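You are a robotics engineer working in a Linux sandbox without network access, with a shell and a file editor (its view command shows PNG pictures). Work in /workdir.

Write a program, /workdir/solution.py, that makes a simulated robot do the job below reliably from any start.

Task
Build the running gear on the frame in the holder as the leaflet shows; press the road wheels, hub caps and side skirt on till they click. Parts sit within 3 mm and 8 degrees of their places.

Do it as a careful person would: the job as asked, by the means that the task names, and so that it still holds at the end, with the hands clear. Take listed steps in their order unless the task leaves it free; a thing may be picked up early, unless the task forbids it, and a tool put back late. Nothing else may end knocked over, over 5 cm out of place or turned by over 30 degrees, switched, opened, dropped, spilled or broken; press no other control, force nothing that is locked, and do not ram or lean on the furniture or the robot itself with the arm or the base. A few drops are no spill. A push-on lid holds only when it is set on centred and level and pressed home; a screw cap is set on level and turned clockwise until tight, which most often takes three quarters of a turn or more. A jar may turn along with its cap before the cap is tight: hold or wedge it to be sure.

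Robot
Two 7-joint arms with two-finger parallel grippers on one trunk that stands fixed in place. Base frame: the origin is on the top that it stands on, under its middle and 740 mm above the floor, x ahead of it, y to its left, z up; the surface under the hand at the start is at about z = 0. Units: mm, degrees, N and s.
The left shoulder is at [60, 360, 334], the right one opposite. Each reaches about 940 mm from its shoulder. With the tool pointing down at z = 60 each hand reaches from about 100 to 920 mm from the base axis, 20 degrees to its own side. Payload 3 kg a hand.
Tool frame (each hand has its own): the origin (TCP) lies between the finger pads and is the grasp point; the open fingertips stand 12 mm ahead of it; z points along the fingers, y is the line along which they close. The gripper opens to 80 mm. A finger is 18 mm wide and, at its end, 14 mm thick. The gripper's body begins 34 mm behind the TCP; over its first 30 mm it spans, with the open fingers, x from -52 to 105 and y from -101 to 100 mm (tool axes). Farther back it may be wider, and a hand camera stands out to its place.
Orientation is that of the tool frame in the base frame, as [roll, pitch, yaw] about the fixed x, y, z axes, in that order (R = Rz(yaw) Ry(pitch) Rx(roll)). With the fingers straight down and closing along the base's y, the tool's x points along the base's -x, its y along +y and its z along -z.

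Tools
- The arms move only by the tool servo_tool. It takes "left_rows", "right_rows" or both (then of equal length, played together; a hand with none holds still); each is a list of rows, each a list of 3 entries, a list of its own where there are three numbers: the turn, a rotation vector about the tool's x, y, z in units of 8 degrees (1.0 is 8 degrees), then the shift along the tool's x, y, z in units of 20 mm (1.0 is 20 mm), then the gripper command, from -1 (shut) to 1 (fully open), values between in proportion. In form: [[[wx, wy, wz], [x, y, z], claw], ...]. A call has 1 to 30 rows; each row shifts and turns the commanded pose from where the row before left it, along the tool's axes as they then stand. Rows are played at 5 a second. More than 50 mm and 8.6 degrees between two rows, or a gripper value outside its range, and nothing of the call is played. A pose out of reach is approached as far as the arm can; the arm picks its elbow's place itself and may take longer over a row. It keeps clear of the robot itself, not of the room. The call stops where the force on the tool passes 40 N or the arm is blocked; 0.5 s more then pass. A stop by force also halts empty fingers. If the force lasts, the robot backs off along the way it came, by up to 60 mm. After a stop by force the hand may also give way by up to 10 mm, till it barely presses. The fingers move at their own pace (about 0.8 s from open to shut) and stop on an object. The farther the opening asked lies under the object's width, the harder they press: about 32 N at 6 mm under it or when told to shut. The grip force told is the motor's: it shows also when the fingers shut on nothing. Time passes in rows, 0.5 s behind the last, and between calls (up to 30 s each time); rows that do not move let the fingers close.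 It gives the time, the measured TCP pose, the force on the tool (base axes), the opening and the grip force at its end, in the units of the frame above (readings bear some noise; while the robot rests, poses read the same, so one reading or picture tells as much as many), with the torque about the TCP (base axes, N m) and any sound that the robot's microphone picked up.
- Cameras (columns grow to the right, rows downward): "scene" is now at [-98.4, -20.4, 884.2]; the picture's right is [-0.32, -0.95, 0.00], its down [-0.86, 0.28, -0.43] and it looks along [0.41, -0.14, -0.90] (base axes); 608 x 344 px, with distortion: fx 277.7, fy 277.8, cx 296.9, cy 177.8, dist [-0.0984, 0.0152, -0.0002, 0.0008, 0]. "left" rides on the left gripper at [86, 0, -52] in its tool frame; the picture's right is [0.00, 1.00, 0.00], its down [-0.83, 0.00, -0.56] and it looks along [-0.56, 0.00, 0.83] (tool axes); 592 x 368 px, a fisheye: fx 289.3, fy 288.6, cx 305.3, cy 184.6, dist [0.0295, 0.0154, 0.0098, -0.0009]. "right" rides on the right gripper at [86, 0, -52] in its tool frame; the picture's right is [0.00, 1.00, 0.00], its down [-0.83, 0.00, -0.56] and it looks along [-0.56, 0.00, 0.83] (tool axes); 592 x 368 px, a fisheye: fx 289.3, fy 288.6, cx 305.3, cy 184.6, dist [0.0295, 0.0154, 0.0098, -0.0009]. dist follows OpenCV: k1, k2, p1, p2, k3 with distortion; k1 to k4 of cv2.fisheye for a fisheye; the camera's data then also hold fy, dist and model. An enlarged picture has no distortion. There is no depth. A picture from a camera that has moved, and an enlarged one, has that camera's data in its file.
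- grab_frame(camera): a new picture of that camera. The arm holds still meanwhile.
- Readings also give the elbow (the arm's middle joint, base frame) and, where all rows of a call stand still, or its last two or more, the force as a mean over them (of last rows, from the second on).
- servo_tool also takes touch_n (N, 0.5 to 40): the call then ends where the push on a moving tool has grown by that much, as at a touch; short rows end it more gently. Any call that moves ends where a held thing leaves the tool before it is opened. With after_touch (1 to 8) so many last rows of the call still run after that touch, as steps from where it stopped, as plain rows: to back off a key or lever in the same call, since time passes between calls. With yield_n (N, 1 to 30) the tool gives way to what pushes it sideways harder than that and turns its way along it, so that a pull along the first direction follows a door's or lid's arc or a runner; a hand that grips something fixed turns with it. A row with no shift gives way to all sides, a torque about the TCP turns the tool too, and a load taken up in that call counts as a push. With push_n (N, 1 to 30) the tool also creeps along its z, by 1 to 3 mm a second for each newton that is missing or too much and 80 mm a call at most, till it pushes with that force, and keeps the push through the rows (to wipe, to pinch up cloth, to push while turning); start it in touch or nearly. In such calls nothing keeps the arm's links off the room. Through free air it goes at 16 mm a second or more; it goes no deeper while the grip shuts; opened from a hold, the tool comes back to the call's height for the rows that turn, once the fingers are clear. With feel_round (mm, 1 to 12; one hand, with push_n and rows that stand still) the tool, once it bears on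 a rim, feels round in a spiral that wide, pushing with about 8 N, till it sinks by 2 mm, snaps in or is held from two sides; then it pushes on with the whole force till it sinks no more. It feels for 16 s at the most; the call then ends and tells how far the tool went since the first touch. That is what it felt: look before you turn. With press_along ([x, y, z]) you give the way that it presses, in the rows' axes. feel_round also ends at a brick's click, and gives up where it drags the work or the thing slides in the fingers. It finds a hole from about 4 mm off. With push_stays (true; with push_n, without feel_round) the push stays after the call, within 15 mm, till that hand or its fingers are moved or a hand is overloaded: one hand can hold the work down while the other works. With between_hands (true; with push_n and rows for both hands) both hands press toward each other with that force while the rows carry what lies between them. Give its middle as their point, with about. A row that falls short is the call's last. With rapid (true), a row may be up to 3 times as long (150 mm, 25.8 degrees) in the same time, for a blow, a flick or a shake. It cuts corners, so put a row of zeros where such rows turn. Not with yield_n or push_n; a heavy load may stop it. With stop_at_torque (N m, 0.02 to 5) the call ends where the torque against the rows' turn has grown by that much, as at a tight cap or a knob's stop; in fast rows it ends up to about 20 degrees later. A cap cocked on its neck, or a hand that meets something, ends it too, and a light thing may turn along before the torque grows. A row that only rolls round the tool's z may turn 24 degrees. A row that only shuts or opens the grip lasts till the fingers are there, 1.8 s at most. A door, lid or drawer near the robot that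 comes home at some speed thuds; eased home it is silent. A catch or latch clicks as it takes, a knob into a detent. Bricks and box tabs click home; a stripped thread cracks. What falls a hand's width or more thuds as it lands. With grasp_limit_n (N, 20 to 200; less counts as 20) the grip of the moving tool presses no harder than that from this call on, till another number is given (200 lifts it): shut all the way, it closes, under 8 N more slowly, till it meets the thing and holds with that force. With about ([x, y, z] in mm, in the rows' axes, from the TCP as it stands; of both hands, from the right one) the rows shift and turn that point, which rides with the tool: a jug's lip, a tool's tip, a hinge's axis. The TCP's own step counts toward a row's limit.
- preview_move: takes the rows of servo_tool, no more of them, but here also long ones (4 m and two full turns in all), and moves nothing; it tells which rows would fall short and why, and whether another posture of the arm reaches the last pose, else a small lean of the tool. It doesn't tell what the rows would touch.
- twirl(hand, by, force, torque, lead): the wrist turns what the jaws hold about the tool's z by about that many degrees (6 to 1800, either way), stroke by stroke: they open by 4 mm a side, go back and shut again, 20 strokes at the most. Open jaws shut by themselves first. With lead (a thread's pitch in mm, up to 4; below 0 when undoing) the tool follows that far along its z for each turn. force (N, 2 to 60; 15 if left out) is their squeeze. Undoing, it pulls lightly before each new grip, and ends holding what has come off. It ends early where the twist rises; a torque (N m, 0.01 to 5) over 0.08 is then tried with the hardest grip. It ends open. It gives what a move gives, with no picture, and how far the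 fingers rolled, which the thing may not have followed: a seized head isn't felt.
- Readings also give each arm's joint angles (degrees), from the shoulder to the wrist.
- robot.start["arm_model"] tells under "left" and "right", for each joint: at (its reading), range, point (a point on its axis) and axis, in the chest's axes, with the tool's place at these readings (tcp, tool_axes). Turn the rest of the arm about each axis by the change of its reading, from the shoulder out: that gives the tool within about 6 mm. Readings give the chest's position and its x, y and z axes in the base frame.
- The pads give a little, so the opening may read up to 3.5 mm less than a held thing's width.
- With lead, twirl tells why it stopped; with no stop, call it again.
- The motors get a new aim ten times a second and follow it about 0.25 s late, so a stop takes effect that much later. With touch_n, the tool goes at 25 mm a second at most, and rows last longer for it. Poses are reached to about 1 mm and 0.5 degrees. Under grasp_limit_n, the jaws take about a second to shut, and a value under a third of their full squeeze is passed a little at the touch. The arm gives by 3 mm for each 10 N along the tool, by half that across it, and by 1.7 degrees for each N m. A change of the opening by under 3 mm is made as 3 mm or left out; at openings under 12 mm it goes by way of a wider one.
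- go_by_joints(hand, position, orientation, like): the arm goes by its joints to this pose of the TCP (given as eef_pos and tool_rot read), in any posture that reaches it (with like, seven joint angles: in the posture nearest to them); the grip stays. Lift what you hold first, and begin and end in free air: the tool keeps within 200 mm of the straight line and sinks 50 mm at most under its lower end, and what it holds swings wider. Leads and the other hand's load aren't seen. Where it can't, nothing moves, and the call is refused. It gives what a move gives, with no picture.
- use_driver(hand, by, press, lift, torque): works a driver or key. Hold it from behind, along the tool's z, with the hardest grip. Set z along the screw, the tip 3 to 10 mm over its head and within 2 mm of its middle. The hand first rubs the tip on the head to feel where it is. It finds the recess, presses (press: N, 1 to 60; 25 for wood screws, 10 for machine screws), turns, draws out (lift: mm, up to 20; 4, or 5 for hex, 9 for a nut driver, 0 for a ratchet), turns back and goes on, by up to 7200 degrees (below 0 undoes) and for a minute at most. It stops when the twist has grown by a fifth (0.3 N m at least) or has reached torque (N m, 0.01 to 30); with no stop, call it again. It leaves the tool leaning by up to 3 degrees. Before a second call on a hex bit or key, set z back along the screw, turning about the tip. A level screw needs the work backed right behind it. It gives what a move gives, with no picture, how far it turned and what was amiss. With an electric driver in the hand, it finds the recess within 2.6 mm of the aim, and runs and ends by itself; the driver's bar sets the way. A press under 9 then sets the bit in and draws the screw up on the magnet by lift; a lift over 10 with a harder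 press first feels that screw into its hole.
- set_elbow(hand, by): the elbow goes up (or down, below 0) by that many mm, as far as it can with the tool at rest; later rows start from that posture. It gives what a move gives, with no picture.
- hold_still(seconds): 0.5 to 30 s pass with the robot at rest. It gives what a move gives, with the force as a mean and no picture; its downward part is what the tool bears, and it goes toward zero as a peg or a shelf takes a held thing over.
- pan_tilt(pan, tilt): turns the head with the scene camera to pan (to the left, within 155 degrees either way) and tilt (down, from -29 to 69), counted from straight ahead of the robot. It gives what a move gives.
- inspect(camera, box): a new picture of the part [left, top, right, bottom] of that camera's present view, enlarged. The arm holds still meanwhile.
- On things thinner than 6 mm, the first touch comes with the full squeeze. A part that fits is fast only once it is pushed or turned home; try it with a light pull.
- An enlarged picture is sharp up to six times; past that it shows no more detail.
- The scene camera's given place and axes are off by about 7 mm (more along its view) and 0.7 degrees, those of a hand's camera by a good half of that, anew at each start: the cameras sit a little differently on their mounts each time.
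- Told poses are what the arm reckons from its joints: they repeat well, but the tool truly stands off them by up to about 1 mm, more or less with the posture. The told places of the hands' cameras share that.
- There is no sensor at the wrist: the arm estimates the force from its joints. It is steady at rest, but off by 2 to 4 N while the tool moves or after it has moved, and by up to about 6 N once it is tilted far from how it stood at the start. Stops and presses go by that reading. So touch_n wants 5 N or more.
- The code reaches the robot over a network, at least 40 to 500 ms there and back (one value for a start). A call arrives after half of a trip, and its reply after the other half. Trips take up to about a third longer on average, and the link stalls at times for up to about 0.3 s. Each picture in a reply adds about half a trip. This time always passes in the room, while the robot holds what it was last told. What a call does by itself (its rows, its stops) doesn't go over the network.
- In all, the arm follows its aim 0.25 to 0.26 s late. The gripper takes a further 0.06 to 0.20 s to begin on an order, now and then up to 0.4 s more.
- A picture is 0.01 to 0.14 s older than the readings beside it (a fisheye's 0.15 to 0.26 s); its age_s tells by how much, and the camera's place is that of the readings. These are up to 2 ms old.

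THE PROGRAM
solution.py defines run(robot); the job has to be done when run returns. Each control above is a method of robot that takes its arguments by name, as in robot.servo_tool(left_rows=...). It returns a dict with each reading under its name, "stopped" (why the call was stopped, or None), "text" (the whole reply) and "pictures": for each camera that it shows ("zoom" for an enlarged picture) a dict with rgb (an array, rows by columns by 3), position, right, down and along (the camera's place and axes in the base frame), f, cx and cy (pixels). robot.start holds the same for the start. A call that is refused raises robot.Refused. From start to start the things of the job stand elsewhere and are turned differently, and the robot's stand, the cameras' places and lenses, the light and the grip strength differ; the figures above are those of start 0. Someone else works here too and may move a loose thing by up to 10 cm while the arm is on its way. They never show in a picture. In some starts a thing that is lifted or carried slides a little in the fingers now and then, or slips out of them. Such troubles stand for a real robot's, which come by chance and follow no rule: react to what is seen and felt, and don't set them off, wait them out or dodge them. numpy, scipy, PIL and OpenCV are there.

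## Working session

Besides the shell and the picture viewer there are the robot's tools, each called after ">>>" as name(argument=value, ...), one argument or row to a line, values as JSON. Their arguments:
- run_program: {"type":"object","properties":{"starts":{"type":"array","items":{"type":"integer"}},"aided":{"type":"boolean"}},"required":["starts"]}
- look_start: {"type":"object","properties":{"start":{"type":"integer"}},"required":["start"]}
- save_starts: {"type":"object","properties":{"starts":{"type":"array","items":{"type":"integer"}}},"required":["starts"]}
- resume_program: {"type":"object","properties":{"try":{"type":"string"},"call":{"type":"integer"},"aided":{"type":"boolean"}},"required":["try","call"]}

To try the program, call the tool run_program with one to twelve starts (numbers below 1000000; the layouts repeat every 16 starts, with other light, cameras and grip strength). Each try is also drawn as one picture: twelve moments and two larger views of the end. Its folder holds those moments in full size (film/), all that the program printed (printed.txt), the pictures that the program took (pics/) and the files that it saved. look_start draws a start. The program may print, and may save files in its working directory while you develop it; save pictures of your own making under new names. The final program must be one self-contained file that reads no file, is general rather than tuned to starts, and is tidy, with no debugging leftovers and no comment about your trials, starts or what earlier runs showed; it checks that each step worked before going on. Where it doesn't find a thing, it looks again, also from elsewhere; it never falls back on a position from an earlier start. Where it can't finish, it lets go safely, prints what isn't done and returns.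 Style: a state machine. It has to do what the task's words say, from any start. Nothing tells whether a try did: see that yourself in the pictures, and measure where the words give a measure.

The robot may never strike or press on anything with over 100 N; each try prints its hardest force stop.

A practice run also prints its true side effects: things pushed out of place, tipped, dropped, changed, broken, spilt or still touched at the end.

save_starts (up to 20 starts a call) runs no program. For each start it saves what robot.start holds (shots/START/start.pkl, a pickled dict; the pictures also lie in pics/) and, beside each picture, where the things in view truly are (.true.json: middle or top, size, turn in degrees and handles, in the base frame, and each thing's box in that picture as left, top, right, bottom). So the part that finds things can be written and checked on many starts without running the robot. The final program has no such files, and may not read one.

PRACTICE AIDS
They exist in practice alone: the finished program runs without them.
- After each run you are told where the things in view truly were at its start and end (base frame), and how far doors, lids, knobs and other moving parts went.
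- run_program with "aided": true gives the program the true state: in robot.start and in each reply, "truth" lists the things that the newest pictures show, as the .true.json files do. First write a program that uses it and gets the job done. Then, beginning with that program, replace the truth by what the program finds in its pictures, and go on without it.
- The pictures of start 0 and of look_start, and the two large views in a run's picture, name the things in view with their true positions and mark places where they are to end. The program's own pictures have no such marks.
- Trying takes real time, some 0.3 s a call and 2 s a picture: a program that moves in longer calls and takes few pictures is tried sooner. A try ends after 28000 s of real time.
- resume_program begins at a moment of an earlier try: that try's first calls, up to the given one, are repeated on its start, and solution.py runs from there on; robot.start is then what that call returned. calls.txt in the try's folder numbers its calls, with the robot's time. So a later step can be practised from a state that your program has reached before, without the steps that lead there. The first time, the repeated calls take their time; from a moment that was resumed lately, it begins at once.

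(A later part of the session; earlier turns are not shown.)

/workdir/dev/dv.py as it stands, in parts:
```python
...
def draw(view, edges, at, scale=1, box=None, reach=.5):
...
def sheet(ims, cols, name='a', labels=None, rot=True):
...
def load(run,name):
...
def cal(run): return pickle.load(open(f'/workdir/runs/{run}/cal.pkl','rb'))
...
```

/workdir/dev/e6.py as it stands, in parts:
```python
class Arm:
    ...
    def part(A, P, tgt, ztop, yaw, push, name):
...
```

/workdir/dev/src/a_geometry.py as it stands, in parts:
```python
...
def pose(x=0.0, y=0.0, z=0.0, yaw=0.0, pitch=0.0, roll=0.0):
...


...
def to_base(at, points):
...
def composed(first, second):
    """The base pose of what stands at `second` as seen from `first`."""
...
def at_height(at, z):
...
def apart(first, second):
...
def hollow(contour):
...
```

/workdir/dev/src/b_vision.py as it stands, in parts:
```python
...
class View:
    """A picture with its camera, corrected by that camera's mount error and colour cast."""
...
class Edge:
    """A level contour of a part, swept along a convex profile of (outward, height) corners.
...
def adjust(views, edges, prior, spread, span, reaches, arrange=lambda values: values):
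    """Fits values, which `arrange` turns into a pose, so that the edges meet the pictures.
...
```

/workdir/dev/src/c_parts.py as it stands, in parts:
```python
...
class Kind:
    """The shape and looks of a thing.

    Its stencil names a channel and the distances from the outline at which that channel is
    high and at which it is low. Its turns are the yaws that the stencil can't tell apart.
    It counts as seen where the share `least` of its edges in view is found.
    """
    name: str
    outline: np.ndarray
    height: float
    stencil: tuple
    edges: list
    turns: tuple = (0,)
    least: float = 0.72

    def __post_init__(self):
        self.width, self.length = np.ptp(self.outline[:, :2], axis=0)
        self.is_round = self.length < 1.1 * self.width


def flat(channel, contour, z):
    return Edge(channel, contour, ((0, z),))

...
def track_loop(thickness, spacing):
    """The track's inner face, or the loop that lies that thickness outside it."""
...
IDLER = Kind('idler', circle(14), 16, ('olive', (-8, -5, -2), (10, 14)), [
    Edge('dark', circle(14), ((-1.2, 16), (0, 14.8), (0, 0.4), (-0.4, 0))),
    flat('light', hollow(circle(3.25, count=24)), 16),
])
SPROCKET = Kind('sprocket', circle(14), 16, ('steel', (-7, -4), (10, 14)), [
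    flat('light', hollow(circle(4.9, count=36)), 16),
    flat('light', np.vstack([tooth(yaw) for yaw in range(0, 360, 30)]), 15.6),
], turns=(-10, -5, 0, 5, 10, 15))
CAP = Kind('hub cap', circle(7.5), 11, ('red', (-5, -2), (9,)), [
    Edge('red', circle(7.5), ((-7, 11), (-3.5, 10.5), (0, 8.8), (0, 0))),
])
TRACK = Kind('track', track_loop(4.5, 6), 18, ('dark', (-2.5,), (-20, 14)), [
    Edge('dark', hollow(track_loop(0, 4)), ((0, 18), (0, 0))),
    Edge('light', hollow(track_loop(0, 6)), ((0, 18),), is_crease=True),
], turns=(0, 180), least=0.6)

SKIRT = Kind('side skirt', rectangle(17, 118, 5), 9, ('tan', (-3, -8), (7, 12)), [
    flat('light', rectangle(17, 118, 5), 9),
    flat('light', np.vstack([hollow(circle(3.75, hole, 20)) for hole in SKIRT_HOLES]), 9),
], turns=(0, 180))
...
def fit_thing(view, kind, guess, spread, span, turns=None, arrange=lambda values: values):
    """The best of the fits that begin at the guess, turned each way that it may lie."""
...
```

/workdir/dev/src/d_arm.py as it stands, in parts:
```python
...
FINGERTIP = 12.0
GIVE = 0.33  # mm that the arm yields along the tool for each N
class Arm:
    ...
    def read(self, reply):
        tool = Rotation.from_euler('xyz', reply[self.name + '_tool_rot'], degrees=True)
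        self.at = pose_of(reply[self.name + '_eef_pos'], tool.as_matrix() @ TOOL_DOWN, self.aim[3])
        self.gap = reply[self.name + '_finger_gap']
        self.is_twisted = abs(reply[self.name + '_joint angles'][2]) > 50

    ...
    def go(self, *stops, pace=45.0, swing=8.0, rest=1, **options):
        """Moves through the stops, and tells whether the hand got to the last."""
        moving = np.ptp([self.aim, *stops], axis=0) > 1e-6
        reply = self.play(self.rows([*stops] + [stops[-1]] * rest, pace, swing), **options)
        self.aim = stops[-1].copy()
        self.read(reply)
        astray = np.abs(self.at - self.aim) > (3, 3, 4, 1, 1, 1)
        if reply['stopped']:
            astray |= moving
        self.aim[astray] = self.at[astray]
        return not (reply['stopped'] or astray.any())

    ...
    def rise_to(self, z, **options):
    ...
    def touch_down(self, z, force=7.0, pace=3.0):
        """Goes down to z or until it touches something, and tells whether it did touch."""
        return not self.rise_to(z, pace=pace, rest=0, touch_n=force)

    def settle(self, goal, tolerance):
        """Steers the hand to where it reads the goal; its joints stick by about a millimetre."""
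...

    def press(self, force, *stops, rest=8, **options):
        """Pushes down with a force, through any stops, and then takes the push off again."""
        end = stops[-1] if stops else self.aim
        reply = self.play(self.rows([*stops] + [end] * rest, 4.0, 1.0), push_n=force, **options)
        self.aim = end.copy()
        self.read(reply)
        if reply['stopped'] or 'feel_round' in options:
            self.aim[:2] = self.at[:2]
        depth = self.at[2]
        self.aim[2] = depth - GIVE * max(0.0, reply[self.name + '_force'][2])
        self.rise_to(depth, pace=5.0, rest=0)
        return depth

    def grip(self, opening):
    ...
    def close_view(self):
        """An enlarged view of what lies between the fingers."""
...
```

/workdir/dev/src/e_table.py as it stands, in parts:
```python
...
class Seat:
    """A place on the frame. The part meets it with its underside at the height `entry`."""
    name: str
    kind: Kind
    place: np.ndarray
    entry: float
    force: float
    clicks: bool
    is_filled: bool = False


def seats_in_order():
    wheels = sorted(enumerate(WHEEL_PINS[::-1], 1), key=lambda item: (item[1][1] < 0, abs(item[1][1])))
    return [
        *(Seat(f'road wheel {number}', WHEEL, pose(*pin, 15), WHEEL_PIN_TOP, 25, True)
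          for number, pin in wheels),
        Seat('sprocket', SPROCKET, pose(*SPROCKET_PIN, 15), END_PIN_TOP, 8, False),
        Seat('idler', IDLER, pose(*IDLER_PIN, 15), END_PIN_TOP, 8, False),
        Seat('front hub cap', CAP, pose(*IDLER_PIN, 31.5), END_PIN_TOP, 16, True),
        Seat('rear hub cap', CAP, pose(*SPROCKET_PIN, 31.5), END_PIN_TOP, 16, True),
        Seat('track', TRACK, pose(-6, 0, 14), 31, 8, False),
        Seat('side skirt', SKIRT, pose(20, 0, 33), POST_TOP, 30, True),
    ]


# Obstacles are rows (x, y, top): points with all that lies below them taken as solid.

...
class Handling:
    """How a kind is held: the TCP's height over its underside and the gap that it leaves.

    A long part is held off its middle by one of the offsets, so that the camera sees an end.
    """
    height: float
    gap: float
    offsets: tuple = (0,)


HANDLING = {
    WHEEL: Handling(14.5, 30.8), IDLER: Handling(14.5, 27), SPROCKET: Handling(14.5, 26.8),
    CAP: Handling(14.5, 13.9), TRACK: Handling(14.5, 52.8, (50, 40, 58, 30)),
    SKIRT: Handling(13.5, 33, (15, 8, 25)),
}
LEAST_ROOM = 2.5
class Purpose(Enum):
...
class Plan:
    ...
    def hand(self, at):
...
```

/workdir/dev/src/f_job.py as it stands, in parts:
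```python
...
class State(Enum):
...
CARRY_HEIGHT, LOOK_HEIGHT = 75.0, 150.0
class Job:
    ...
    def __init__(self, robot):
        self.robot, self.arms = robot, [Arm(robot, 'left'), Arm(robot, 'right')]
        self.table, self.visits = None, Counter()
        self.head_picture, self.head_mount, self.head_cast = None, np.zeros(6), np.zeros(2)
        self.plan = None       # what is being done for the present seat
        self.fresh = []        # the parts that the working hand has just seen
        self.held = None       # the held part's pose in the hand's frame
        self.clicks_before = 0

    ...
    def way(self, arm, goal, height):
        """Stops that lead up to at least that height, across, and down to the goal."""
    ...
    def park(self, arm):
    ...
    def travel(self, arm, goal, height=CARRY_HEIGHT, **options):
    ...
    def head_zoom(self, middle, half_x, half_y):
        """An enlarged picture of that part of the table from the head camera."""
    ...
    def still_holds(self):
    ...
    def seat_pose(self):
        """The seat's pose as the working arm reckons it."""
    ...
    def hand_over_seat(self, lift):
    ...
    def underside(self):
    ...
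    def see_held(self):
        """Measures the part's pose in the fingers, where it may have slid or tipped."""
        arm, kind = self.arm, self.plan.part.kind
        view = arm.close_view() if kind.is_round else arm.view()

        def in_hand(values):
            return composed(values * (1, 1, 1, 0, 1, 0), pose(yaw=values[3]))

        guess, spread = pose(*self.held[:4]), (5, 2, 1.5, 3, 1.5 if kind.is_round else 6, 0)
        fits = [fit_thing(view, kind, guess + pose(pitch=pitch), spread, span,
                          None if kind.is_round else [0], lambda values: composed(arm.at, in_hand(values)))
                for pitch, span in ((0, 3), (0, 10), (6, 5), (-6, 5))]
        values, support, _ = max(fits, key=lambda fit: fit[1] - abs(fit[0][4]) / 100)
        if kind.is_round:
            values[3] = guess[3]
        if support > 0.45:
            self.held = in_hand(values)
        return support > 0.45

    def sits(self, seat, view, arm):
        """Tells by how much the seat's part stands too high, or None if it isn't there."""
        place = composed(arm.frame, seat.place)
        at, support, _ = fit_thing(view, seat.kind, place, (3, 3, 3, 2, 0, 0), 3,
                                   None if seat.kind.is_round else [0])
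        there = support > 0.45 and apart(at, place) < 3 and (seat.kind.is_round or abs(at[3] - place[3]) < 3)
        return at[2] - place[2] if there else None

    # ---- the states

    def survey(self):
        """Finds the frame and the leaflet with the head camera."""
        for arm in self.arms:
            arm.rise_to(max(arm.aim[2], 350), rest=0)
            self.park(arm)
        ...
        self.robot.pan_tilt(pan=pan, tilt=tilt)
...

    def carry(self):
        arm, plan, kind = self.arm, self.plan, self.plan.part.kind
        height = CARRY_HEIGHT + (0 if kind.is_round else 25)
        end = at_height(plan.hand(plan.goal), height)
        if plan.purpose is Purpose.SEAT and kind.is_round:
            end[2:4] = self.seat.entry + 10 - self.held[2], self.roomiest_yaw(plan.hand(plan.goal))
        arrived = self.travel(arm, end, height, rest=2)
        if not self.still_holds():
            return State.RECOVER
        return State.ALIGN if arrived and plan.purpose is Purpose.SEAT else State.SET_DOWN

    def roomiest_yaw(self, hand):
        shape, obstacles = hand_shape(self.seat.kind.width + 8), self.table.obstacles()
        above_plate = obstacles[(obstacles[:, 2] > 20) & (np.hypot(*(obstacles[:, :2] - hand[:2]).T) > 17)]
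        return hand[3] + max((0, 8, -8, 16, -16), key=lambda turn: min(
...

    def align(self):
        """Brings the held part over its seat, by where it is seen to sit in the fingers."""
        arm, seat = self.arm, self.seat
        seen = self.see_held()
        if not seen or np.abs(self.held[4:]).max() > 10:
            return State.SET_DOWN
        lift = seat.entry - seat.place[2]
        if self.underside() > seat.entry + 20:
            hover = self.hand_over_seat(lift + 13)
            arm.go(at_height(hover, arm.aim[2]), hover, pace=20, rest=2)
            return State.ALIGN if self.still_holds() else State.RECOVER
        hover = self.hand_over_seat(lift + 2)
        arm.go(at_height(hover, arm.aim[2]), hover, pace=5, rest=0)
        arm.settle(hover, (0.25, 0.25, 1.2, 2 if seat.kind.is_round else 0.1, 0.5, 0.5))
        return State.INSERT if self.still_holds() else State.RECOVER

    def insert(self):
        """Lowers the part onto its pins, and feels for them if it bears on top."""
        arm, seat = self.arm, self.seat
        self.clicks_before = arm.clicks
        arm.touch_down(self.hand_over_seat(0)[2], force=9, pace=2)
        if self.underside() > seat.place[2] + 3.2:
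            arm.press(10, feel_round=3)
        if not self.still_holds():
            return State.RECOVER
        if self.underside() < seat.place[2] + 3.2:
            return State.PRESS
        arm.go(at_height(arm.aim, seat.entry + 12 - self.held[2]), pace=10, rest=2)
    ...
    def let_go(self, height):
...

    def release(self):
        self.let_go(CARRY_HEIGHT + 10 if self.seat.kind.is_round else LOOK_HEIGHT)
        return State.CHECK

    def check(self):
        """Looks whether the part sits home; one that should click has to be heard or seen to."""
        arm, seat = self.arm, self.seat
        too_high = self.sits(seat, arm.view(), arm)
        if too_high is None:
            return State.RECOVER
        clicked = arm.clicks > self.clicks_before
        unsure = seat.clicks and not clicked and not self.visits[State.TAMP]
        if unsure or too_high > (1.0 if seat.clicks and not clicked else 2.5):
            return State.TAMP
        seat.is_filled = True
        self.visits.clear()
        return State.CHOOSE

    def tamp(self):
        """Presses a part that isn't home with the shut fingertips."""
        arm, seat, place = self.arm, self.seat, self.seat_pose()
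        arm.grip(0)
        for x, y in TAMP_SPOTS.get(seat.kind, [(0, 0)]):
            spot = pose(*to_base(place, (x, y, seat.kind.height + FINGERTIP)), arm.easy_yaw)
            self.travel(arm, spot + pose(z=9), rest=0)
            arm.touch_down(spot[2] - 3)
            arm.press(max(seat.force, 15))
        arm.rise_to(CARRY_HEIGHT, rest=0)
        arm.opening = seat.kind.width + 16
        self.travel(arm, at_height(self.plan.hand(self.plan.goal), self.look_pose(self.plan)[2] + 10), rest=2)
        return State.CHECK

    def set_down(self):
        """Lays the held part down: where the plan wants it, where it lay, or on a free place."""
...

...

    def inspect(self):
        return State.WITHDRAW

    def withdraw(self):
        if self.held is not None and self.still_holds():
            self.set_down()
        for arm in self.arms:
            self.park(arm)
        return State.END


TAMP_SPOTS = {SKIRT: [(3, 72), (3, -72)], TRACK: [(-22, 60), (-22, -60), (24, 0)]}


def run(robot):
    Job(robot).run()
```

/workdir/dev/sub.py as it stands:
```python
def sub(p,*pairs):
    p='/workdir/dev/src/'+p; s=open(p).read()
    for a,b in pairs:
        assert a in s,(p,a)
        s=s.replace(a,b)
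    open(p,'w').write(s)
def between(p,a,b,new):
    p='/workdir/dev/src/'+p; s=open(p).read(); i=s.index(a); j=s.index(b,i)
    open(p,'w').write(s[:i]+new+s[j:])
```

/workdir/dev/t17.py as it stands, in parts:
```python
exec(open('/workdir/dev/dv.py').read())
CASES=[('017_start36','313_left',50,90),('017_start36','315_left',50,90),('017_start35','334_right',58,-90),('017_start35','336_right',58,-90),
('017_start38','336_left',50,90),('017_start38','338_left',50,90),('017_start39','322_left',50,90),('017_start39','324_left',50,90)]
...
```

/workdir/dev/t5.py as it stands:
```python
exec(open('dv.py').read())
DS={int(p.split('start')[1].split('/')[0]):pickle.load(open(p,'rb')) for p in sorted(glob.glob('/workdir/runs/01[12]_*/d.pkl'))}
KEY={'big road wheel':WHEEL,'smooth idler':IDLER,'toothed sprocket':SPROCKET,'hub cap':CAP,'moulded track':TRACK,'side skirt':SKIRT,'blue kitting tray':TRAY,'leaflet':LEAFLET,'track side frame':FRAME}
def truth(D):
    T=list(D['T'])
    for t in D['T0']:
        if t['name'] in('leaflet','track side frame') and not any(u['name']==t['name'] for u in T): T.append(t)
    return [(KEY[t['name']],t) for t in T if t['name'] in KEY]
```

View /workdir/pics/a.png

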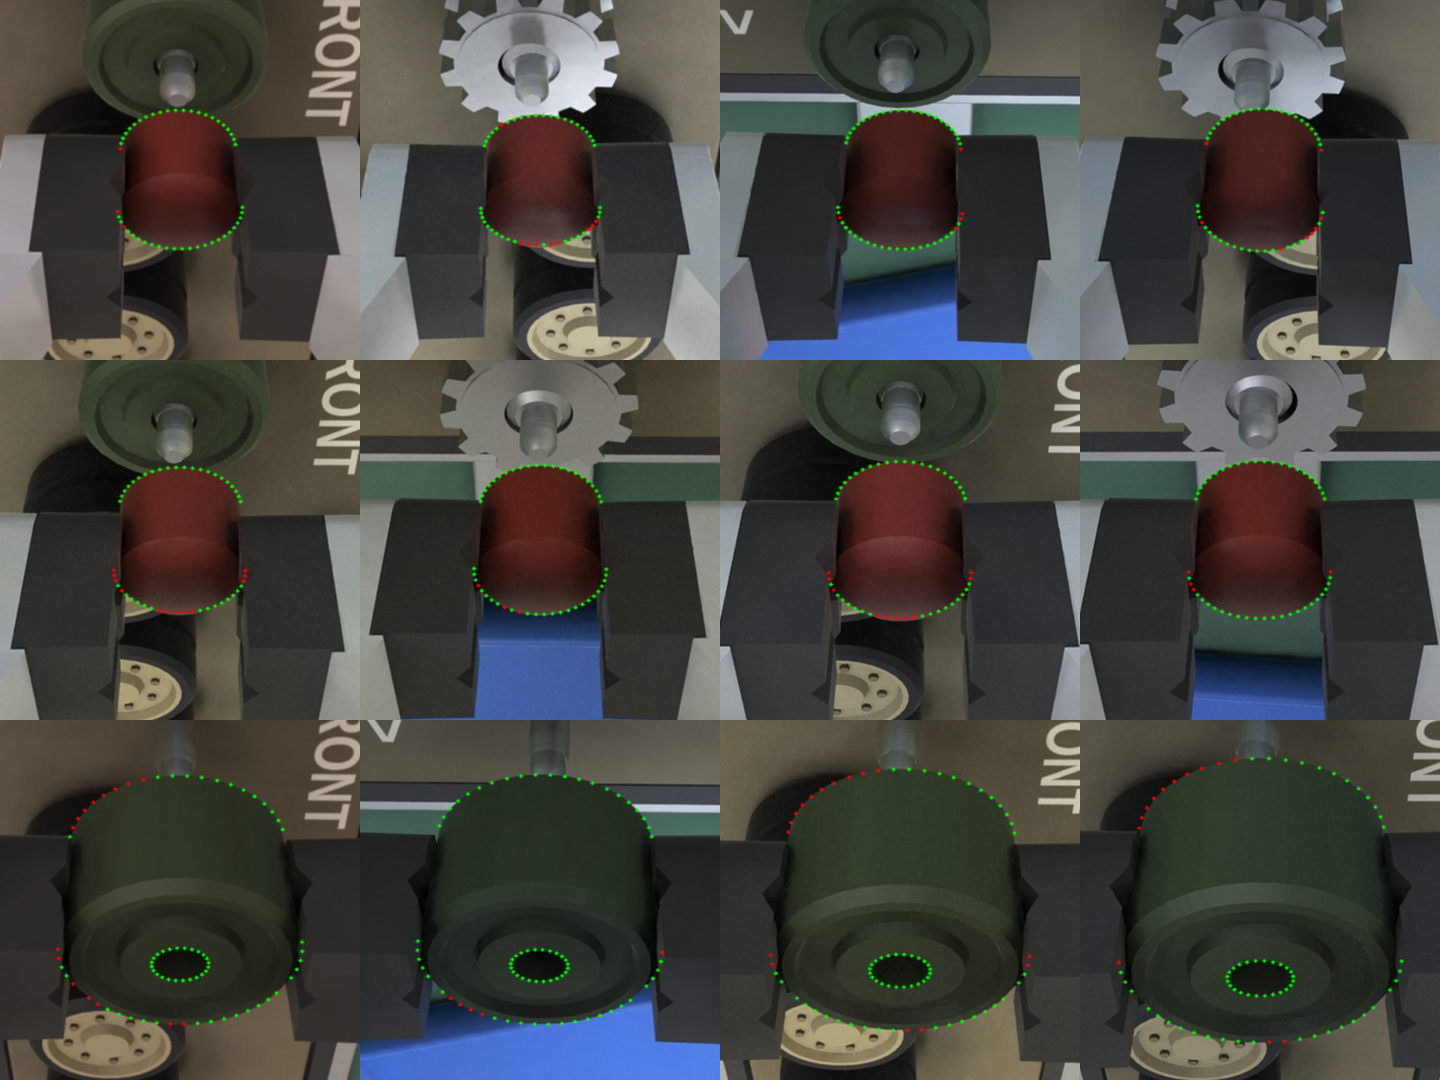

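```bash
cd /workdir; grep -c "heard snap" runs/017_start3*/log.txt; cat > /tmp/t.py <<'E'
exec(open('/workdir/dev/dv.py').read())
inner=Edge('dark',hollow(track_loop(0,4)),((0,18),(0,0))); outer=Edge('dark',track_loop(4.3,4),((0,17),(0,1))); crease=TRACK.edges[1]
POS=[('017_start36','329_left'),('017_start35','346_right'),('017_start38','354_left'),('017_start39','336_left'),('017_start36','336_zoom'),('017_start35','354_zoom'),('017_start38','361_zoom'),('017_start39','343_zoom')]
NEG=[('017_start36','298_right'),('017_start36','278_right'),('016_start36','288_zoom'),('017_start36','036_zoom'),('017_start36','011_left')]
ims=[]
for name,edges in (('in+out',[inner,outer]),('out',[outer]),('all',[inner,outer,crease])):
    print(name)
    for run,n in POS+NEG:
        c=cal(run)[{'zoom':'scene'}.get(n.split('_')[1],n.split('_')[1])]; v=View(load(run,n),*c[1:]); place=composed(c[0],pose(-6,0,14))
        at,s,iv=adjust([v],edges,place,(1,1,.5,.3,0,0),2,(2,1,.5,.5))
        print('  ',run[-2:],n,(at-place)[:4],round(s,2),round(iv,2))
        if name=='in+out' and (run,n) in (POS[0],POS[4]): ims.append(draw(v,edges,at,2))
sheet(ims,1,rot=False)
E
python /tmp/t.py
```

```text
runs/017_start35/log.txt:8
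runs/017_start36/log.txt:8
runs/017_start38/log.txt:8
runs/017_start39/log.txt:8
in+out
   36 329_left [ 0.27  0.88 -0.25 -0.45] 0.48 0.83
   35 346_right [2.43 0.9  0.15 0.1 ] 0.37 0.92
   38 354_left [0.42 0.17 0.29 0.18] 0.6 0.85
   39 336_left [ 1.99 -1.28  0.04 -0.34] 0.36 0.85
   36 336_zoom [-0.03  0.94 -0.02 -0.43] 0.7 1.0
   35 354_zoom [-0.58  1.53 -0.11  0.03] 0.7 1.0
   38 361_zoom [ 0.43 -1.45 -0.    0.1 ] 0.66 1.0
   39 343_zoom [-1.03 -0.89 -0.11 -0.35] 0.59 1.0
   36 298_right [-1.13  1.45  0.11 -0.12] 0.13 0.61
   36 278_right [-1.05 -1.44 -0.33  0.13] 0.19 0.39
   36 288_zoom [ 0.41  0.14 -0.    0.02] 0.13 1.0
   36 036_zoom [-0.24 -0.06 -0.04  0.11] 0.01 1.0
   36 011_left [-0.16 -0.2  -0.09  0.02] 0.02 1.0
out
   36 329_left [-2.79 -0.09  0.02 -0.35] 0.68 0.83
   35 346_right [2.5  1.47 0.18 0.05] 0.6 0.91
   38 354_left [ 2.24 -0.35 -0.16 -0.63] 0.5 0.85
   39 336_left [ 2.03 -1.42  0.08 -0.33] 0.55 0.84
   36 336_zoom [-0.26  1.04 -0.05 -0.47] 0.9 1.0
   35 354_zoom [-0.81  1.57 -0.19  0.05] 0.93 1.0
   38 361_zoom [ 0.29 -1.45 -0.14  0.11] 0.88 1.0
   39 343_zoom [-1.43 -1.04 -0.27 -0.32] 0.77 1.0
   36 298_right [-1.13  1.69  0.21  0.  ] 0.2 0.56
   36 278_right [-1.15 -1.67 -0.34  0.06] 0.29 0.39
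   36 288_zoom [-0.06 -0.33 -0.05  0.16] 0.19 1.0
   36 036_zoom [-1.35  0.06 -0.19  0.26] 0.05 1.0
   36 011_left [-2.26 -0.27 -0.43  0.39] 0.07 1.0
all
   36 329_left [ 0.26  0.73 -0.18 -0.45] 0.45 0.68
   35 346_right [2.45 0.91 0.15 0.1 ] 0.36 0.74
   38 354_left [0.41 0.09 0.31 0.17] 0.57 0.69
   39 336_left [ 2.   -1.21  0.06 -0.33] 0.36 0.69
   36 336_zoom [-0.11  0.95 -0.04 -0.43] 0.69 0.88
   35 354_zoom [-0.67  1.54 -0.13  0.03] 0.69 0.88
   38 361_zoom [ 0.42 -1.39  0.02  0.11] 0.65 0.88
   39 343_zoom [-1.16 -0.89 -0.15 -0.34] 0.59 0.88
   36 298_right [-1.11  1.43  0.09 -0.15] 0.12 0.5
   36 278_right [-1.01 -1.47 -0.41  0.19] 0.17 0.36
   36 288_zoom [ 0.26  0.22 -0.02  0.04] 0.12 0.88
   36 036_zoom [ 0.27 -0.02  0.04  0.01] 0.03 0.88
   36 011_left [ 0.01  0.1  -0.01  0.02] 0.05 0.9
```

```bash
cd /workdir/dev; python - <<'E'
exec(open('sub.py').read())
sub('c_parts.py',("((-7, 11), (-3.5, 10.5), (0, 8.8), (0, 0))","((-7, 11), (-3.5, 10.6), (0, 9.15), (0, 0))"))
E
cat > t19.py <<'E'
exec(open('t5.py').read())
SC=pickle.load(open('sc.pkl','rb'))
inner=Edge('dark',hollow(track_loop(0,4)),((0,18),(0,0))); outer=Edge('dark',track_loop(4.3,5),((0,17),(0,1))); crease=TRACK.edges[1]
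for name,edges in (('in+cr',[inner,crease]),('in+out',[inner,outer]),('all',[inner,outer,crease])):
    print(name); K=replace(TRACK,edges=edges)
    for s,D in DS.items():
        frame,mount,cast=SC[s]; v=View(D['zoom'][1],mount,cast); t=[t for k,t in truth(D) if k is TRACK][0]
        g=pose(t['centre'][0]+2,t['centre'][1]-2,2,t['yaw']+90+1); out=[]
        for turn in (0,180):
            at,su,iv=fit_thing(v,K,g,(20,20,0,6,0,0),12,[turn]); out.append(f"{apart(at,t['centre']):.1f} {su:.2f}")
        print('  ',s,out)
    for run,n,g in (('017_start36','303_left',pose(199,-12,2,203)),('017_start35','317_right',pose(130,-7,2,9)),('017_start38','320_left',pose(202,4,2,180)),('017_start39','313_left',pose(238,-9,2,194))):
        v=View(load(run,n),*cal(run)[n.split('_')[1]][1:]); out=[]
        for turn in (0,180):
            at,su,iv=fit_thing(v,K,g+pose(2,2),(20,20,0,6,0,0),12,[turn]); out.append(f"{(at-g)[:4]} {su:.2f}")
        print('  ',run,out)
E
python t19.py
```

```text
in+cr
   32 ['0.5 0.84', '8.9 0.69']
   34 ['1.0 0.79', '6.8 0.51']
   35 ['1.6 0.78', '3.4 0.51']
   36 ['1.0 0.86', '3.8 0.60']
   38 ['0.7 0.65', '8.1 0.38']
   39 ['0.1 0.89', '11.9 0.58']
   40 ['0.1 0.82', '12.7 0.56']
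   42 ['0.4 0.91', '10.3 0.70']
   45 ['0.4 0.88', '7.4 0.56']
   46 ['0.3 0.89', '0.9 0.75']
   017_start36 ['[ 0.69 -0.54  0.    0.45] 0.93', '[  4.56  -9.5    0.   180.47] 0.65']
   017_start35 ['[-1.33 -0.52  0.   -0.28] 0.93', '[ -1.07  -1.89   0.   179.7 ] 0.61']
   017_start38 ['[ 0.38 -0.4   0.   -0.43] 0.93', '[  0.34  -4.97   0.   179.62] 0.62']
   017_start39 ['[ 0.03 -0.55  0.    0.2 ] 0.86', '[  1.2   -5.18   0.   180.23] 0.60']
in+out
   32 ['0.9 0.61', '9.6 0.50']
   34 ['1.3 0.97', '1.8 0.61']
   35 ['1.9 0.97', '2.2 0.66']
   36 ['1.6 0.82', '6.9 0.55']
   38 ['3.3 0.53', '8.1 0.35']
   39 ['0.5 0.76', '6.3 0.46']
   40 ['0.4 0.67', '3.0 0.52']
   42 ['0.7 0.91', '10.5 0.67']
   45 ['0.6 0.80', '3.9 0.52']
   46 ['0.4 0.76', '1.3 0.63']
   017_start36 ['[ 0.94 -1.32  0.    0.42] 0.86', '[  3.65  -7.59   0.   180.45] 0.63']
   017_start35 ['[-1.21 -1.16  0.   -0.27] 0.95', '[ -0.71  -4.41   0.   179.71] 0.67']
   017_start38 ['[ 0.27 -1.43  0.   -0.43] 0.86', '[  0.28  -1.09   0.   179.64] 0.56']
   017_start39 ['[ 0.2  -1.41  0.    0.18] 0.76', '[ -0.44   1.05   0.   180.28] 0.50']
all
   32 ['0.8 0.68', '9.8 0.54']
   34 ['1.2 0.84', '2.9 0.51']
   35 ['1.9 0.85', '2.3 0.56']
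   36 ['1.4 0.77', '6.4 0.54']
   38 ['2.9 0.50', '8.6 0.56']
   39 ['0.3 0.76', '6.3 0.48']
   40 ['0.4 0.71', '2.6 0.54']
   42 ['0.7 0.87', '10.5 0.65']
   45 ['0.6 0.77', '4.5 0.50']
   46 ['0.2 0.74', '0.3 0.62']
   017_start36 ['[ 0.81 -1.03  0.    0.44] 0.83', '[  3.8   -7.88   0.   180.46] 0.59']
   017_start35 ['[-1.25 -0.88  0.   -0.28] 0.91', '[ -0.8   -3.81   0.   179.7 ] 0.63']
   017_start38 ['[ 0.27 -1.24  0.   -0.42] 0.82', '[  0.28  -0.     0.   179.64] 0.54']
   017_start39 ['[ 0.15 -1.25  0.    0.19] 0.74', '[ -0.46   1.12   0.   180.28] 0.49']
```

```bash
cd /workdir/dev; python - <<'E'
exec(open('sub.py').read())
sub('c_parts.py',('''    It counts as seen where the share `least` of its edges in view is found.
''','''    It counts as seen where the share `least` of its edges in view is found. Its rough edges
    are of use only once its pose is nearly known.
'''),('''    least: float = 0.72

''','''    least: float = 0.72
    rough_edges: tuple = ()

'''),('''        self.is_round = self.length < 1.1 * self.width
''','''        self.is_round = self.length < 1.1 * self.width

    def in_full(self):
        return replace(self, edges=[*self.edges, *self.rough_edges])
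'''),("], turns=(0, 180), least=0.6)","], turns=(0, 180), least=0.6, rough_edges=(Edge('dark', track_loop(4.3, 3), ((0, 17), (0, 1))),))"))
sub('d_arm.py',('''        self.gap = reply[self.name + '_finger_gap']
''','''        self.gap, self.was_stopped = reply[self.name + '_finger_gap'], bool(reply.get('stopped'))
'''),("> (3, 3, 4, 1, 1, 1)","> (3, 3, 6, 1, 1, 1)"),
('''        return not self.rise_to(z, pace=pace, rest=0, touch_n=force)
''','''        self.rise_to(z, pace=pace, rest=0, touch_n=force)
        return self.was_stopped
'''),('''        if reply['stopped'] or 'feel_round' in options:
            self.aim[:2] = self.at[:2]
        depth = self.at[2]
        self.aim[2] = depth - GIVE * max(0.0, reply[self.name + '_force'][2])
        self.rise_to(depth, pace=5.0, rest=0)
        return depth
''','''        if self.was_stopped:
            self.aim = self.at.copy()
        else:
            self.aim[2] = self.at[2] - GIVE * max(0.0, reply[self.name + '_force'][2])
            self.rise_to(self.at[2], pace=3.0, rest=0)
'''))
sub('e_table.py',('''    A long part is held off its middle by one of the offsets, so that the camera sees an end.
    """
    height: float
    gap: float
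    offsets: tuple = (0,)
''','''    A long part is held off its middle by one of the offsets, so that the camera sees an end.
    It is looked at in the fingers that far `aside` from its seat, where it stands out. One that
    doesn't click is pressed again at the spots.
    """
    height: float
    gap: float
    offsets: tuple = (0,)
    aside: float = 0
    spots: tuple = ((0, 0),)
'''),('''    CAP: Handling(14.5, 13.9), TRACK: Handling(14.5, 52.8, (50, 40, 58, 30)),
    SKIRT: Handling(13.5, 33, (15, 8, 25)),
''','''    CAP: Handling(14.5, 13.9), TRACK: Handling(14.5, 52.8, (56, 48, 40, 30), aside=-120),
    SKIRT: Handling(13.5, 33, (15, 8, 25), spots=((3, 72), (3, -72))),
'''))
sub('f_job.py',('''        arm, kind = self.arm, self.plan.part.kind
        view = arm.close_view() if''','''        arm, kind = self.arm, self.plan.part.kind.in_full()
        view = arm.close_view() if'''),
('''TAMP_SPOTS = {SKIRT: [(3, 72), (3, -72)], TRACK: [(-22, 60), (-22, -60), (24, 0)]}


''',''),
('''        self.head_picture, self.head_mount, self.head_cast = None, np.zeros(6), np.zeros(2)
''','''        self.head_picture, self.frame_picture = None, None
        self.head_mount, self.head_cast = np.zeros(6), np.zeros(2)
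'''))
between('f_job.py',"    def sits(self","    # ---- the states",'''    def head_view(self):
        """The frame as the head sees it, with both hands out of the way."""
        for arm in self.arms:
            self.park(arm)
        return View(self.head_zoom(self.table.frame[:3], 90, 200), self.head_mount, self.head_cast)

''')
between('f_job.py',"    def carry(self","    def roomiest_yaw",'''    def carry(self):
        arm, plan, kind = self.arm, self.plan, self.plan.part.kind
        height = CARRY_HEIGHT + (0 if kind.is_round else 25)
        end = at_height(plan.hand(plan.goal), height)
        if plan.purpose is Purpose.SEAT and kind.is_round:
            end[2:4] = self.seat.entry + 10 - self.held[2], self.roomiest_yaw(plan.hand(plan.goal))
        elif plan.purpose is Purpose.SEAT:
            end[0] += HANDLING[kind].aside
        arrived = self.travel(arm, end, height, rest=2)
        if not self.still_holds():
            return State.RECOVER
        return State.ALIGN if arrived and plan.purpose is Purpose.SEAT else State.SET_DOWN

''')
between('f_job.py',"    def align(self","    def press(self",'''    def align(self):
        """Brings the held part over its seat, by where it is seen to sit in the fingers."""
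        arm, seat = self.arm, self.seat
        if not self.see_held() or np.abs(self.held[4:]).max() > 10:
            return State.SET_DOWN
        hover = self.hand_over_seat(seat.entry + 2 - seat.place[2])
        if not seat.kind.is_round:
            arm.go(at_height(hover, arm.aim[2]), hover + pose(z=15), pace=20, rest=0)
        arm.go(at_height(hover, arm.aim[2]), hover, pace=5, rest=0)
        arm.settle(hover, (0.25, 0.25, 1.2, 2 if seat.kind.is_round else 0.1, 0.5, 0.5))
        return State.INSERT if self.still_holds() else State.RECOVER

    def insert(self):
        """Lowers the part onto its pins, and feels for them if it bears on top."""
        arm, seat = self.arm, self.seat
        self.clicks_before = arm.clicks
        arm.touch_down(self.hand_over_seat(0)[2], force=9, pace=2)
        if self.underside() > seat.place[2] + 3.2:
            arm.press(10, feel_round=3)
        if not self.still_holds():
            return State.RECOVER
        if self.underside() < seat.place[2] + 3.2 or arm.clicks > self.clicks_before:
            return State.PRESS
        arm.rise_to(seat.entry + 12 - self.held[2], pace=10, rest=0)
        return State.CARRY if self.visits[State.INSERT] % 3 else State.SET_DOWN

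''')
between('f_job.py',"    def release(self","    def set_down",'''    def release(self):
        self.let_go(CARRY_HEIGHT + 10)
        return State.CHECK

    def check(self):
        """Looks whether the part is on its seat; one that should click has to have been heard to."""
        arm, seat = self.arm, self.seat
        view, frame = (arm.view(), arm.frame) if seat.kind.is_round else (self.head_view(), self.table.frame)
        if not shows_seated(view, frame, seat):
            return State.RECOVER
        if arm.clicks - self.clicks_before < seat.clicks and self.visits[State.TAMP] < 2:
            return State.TAMP
        seat.is_filled = True
        self.visits.clear()
        return State.CHOOSE

    def tamp(self):
        """Presses a part that hasn't clicked with the shut fingertips."""
        arm, seat, place = self.arm, self.seat, self.seat_pose()
        arm.grip(0)
        for x, y in HANDLING[seat.kind].spots:
            spot = pose(*to_base(place, (x, y, seat.kind.height + FINGERTIP)), arm.easy_yaw)
            self.travel(arm, spot + pose(z=9), rest=0)
            arm.touch_down(spot[2] - 3)
            arm.press(seat.force)
        arm.rise_to(CARRY_HEIGHT, rest=0)
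        arm.opening = seat.kind.width + 16
        arm.rise_to(CARRY_HEIGHT + 10, rest=2)
        return State.CHECK

''')
between('f_job.py',"    def inspect(self","    def withdraw",'''    def inspect(self):
        """Looks the finished work over; the hub caps hide the idler and the sprocket."""
        view = self.head_view()
        for seat in self.table.seats:
            seat.is_filled = seat.kind in (IDLER, SPROCKET) or shows_seated(view, self.table.frame, seat)
        return State.WITHDRAW

''')
sub('e_table.py',('''# Obstacles are rows''','''def shows_seated(view, frame, seat):
    kind, place = seat.kind.in_full(), composed(frame, seat.place)
    at, support, _ = fit_thing(view, kind, place, (1.5, 1.5, 0.7, 1, 0, 0), 3, None if kind.is_round else [0])
    return support > 0.4 and apart(at, place) < 3


# Obstacles are rows'''),
('''    """A place on the frame. The part meets it with its underside at the height `entry`."""''','''    """A place on the frame.

    The part meets it with its underside at the height `entry`, and goes home with that many
    clicks under the force.
    """'''),("    clicks: bool","    clicks: int"),("WHEEL_PIN_TOP, 25, True","WHEEL_PIN_TOP, 25, 1"),("8, False","8, 0"),("16, True","16, 1"),("30, True","30, 2"),("31, 8, 0","42, 8, 0") )
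E
grep -n "Seat('track'" src/e_table.py; cd ..; sh dev/mk.sh dev/dbg.py; python -c "import solution"
```

```text
36:        Seat('track', TRACK, pose(-6, 0, 14), 42, 8, 0),
```

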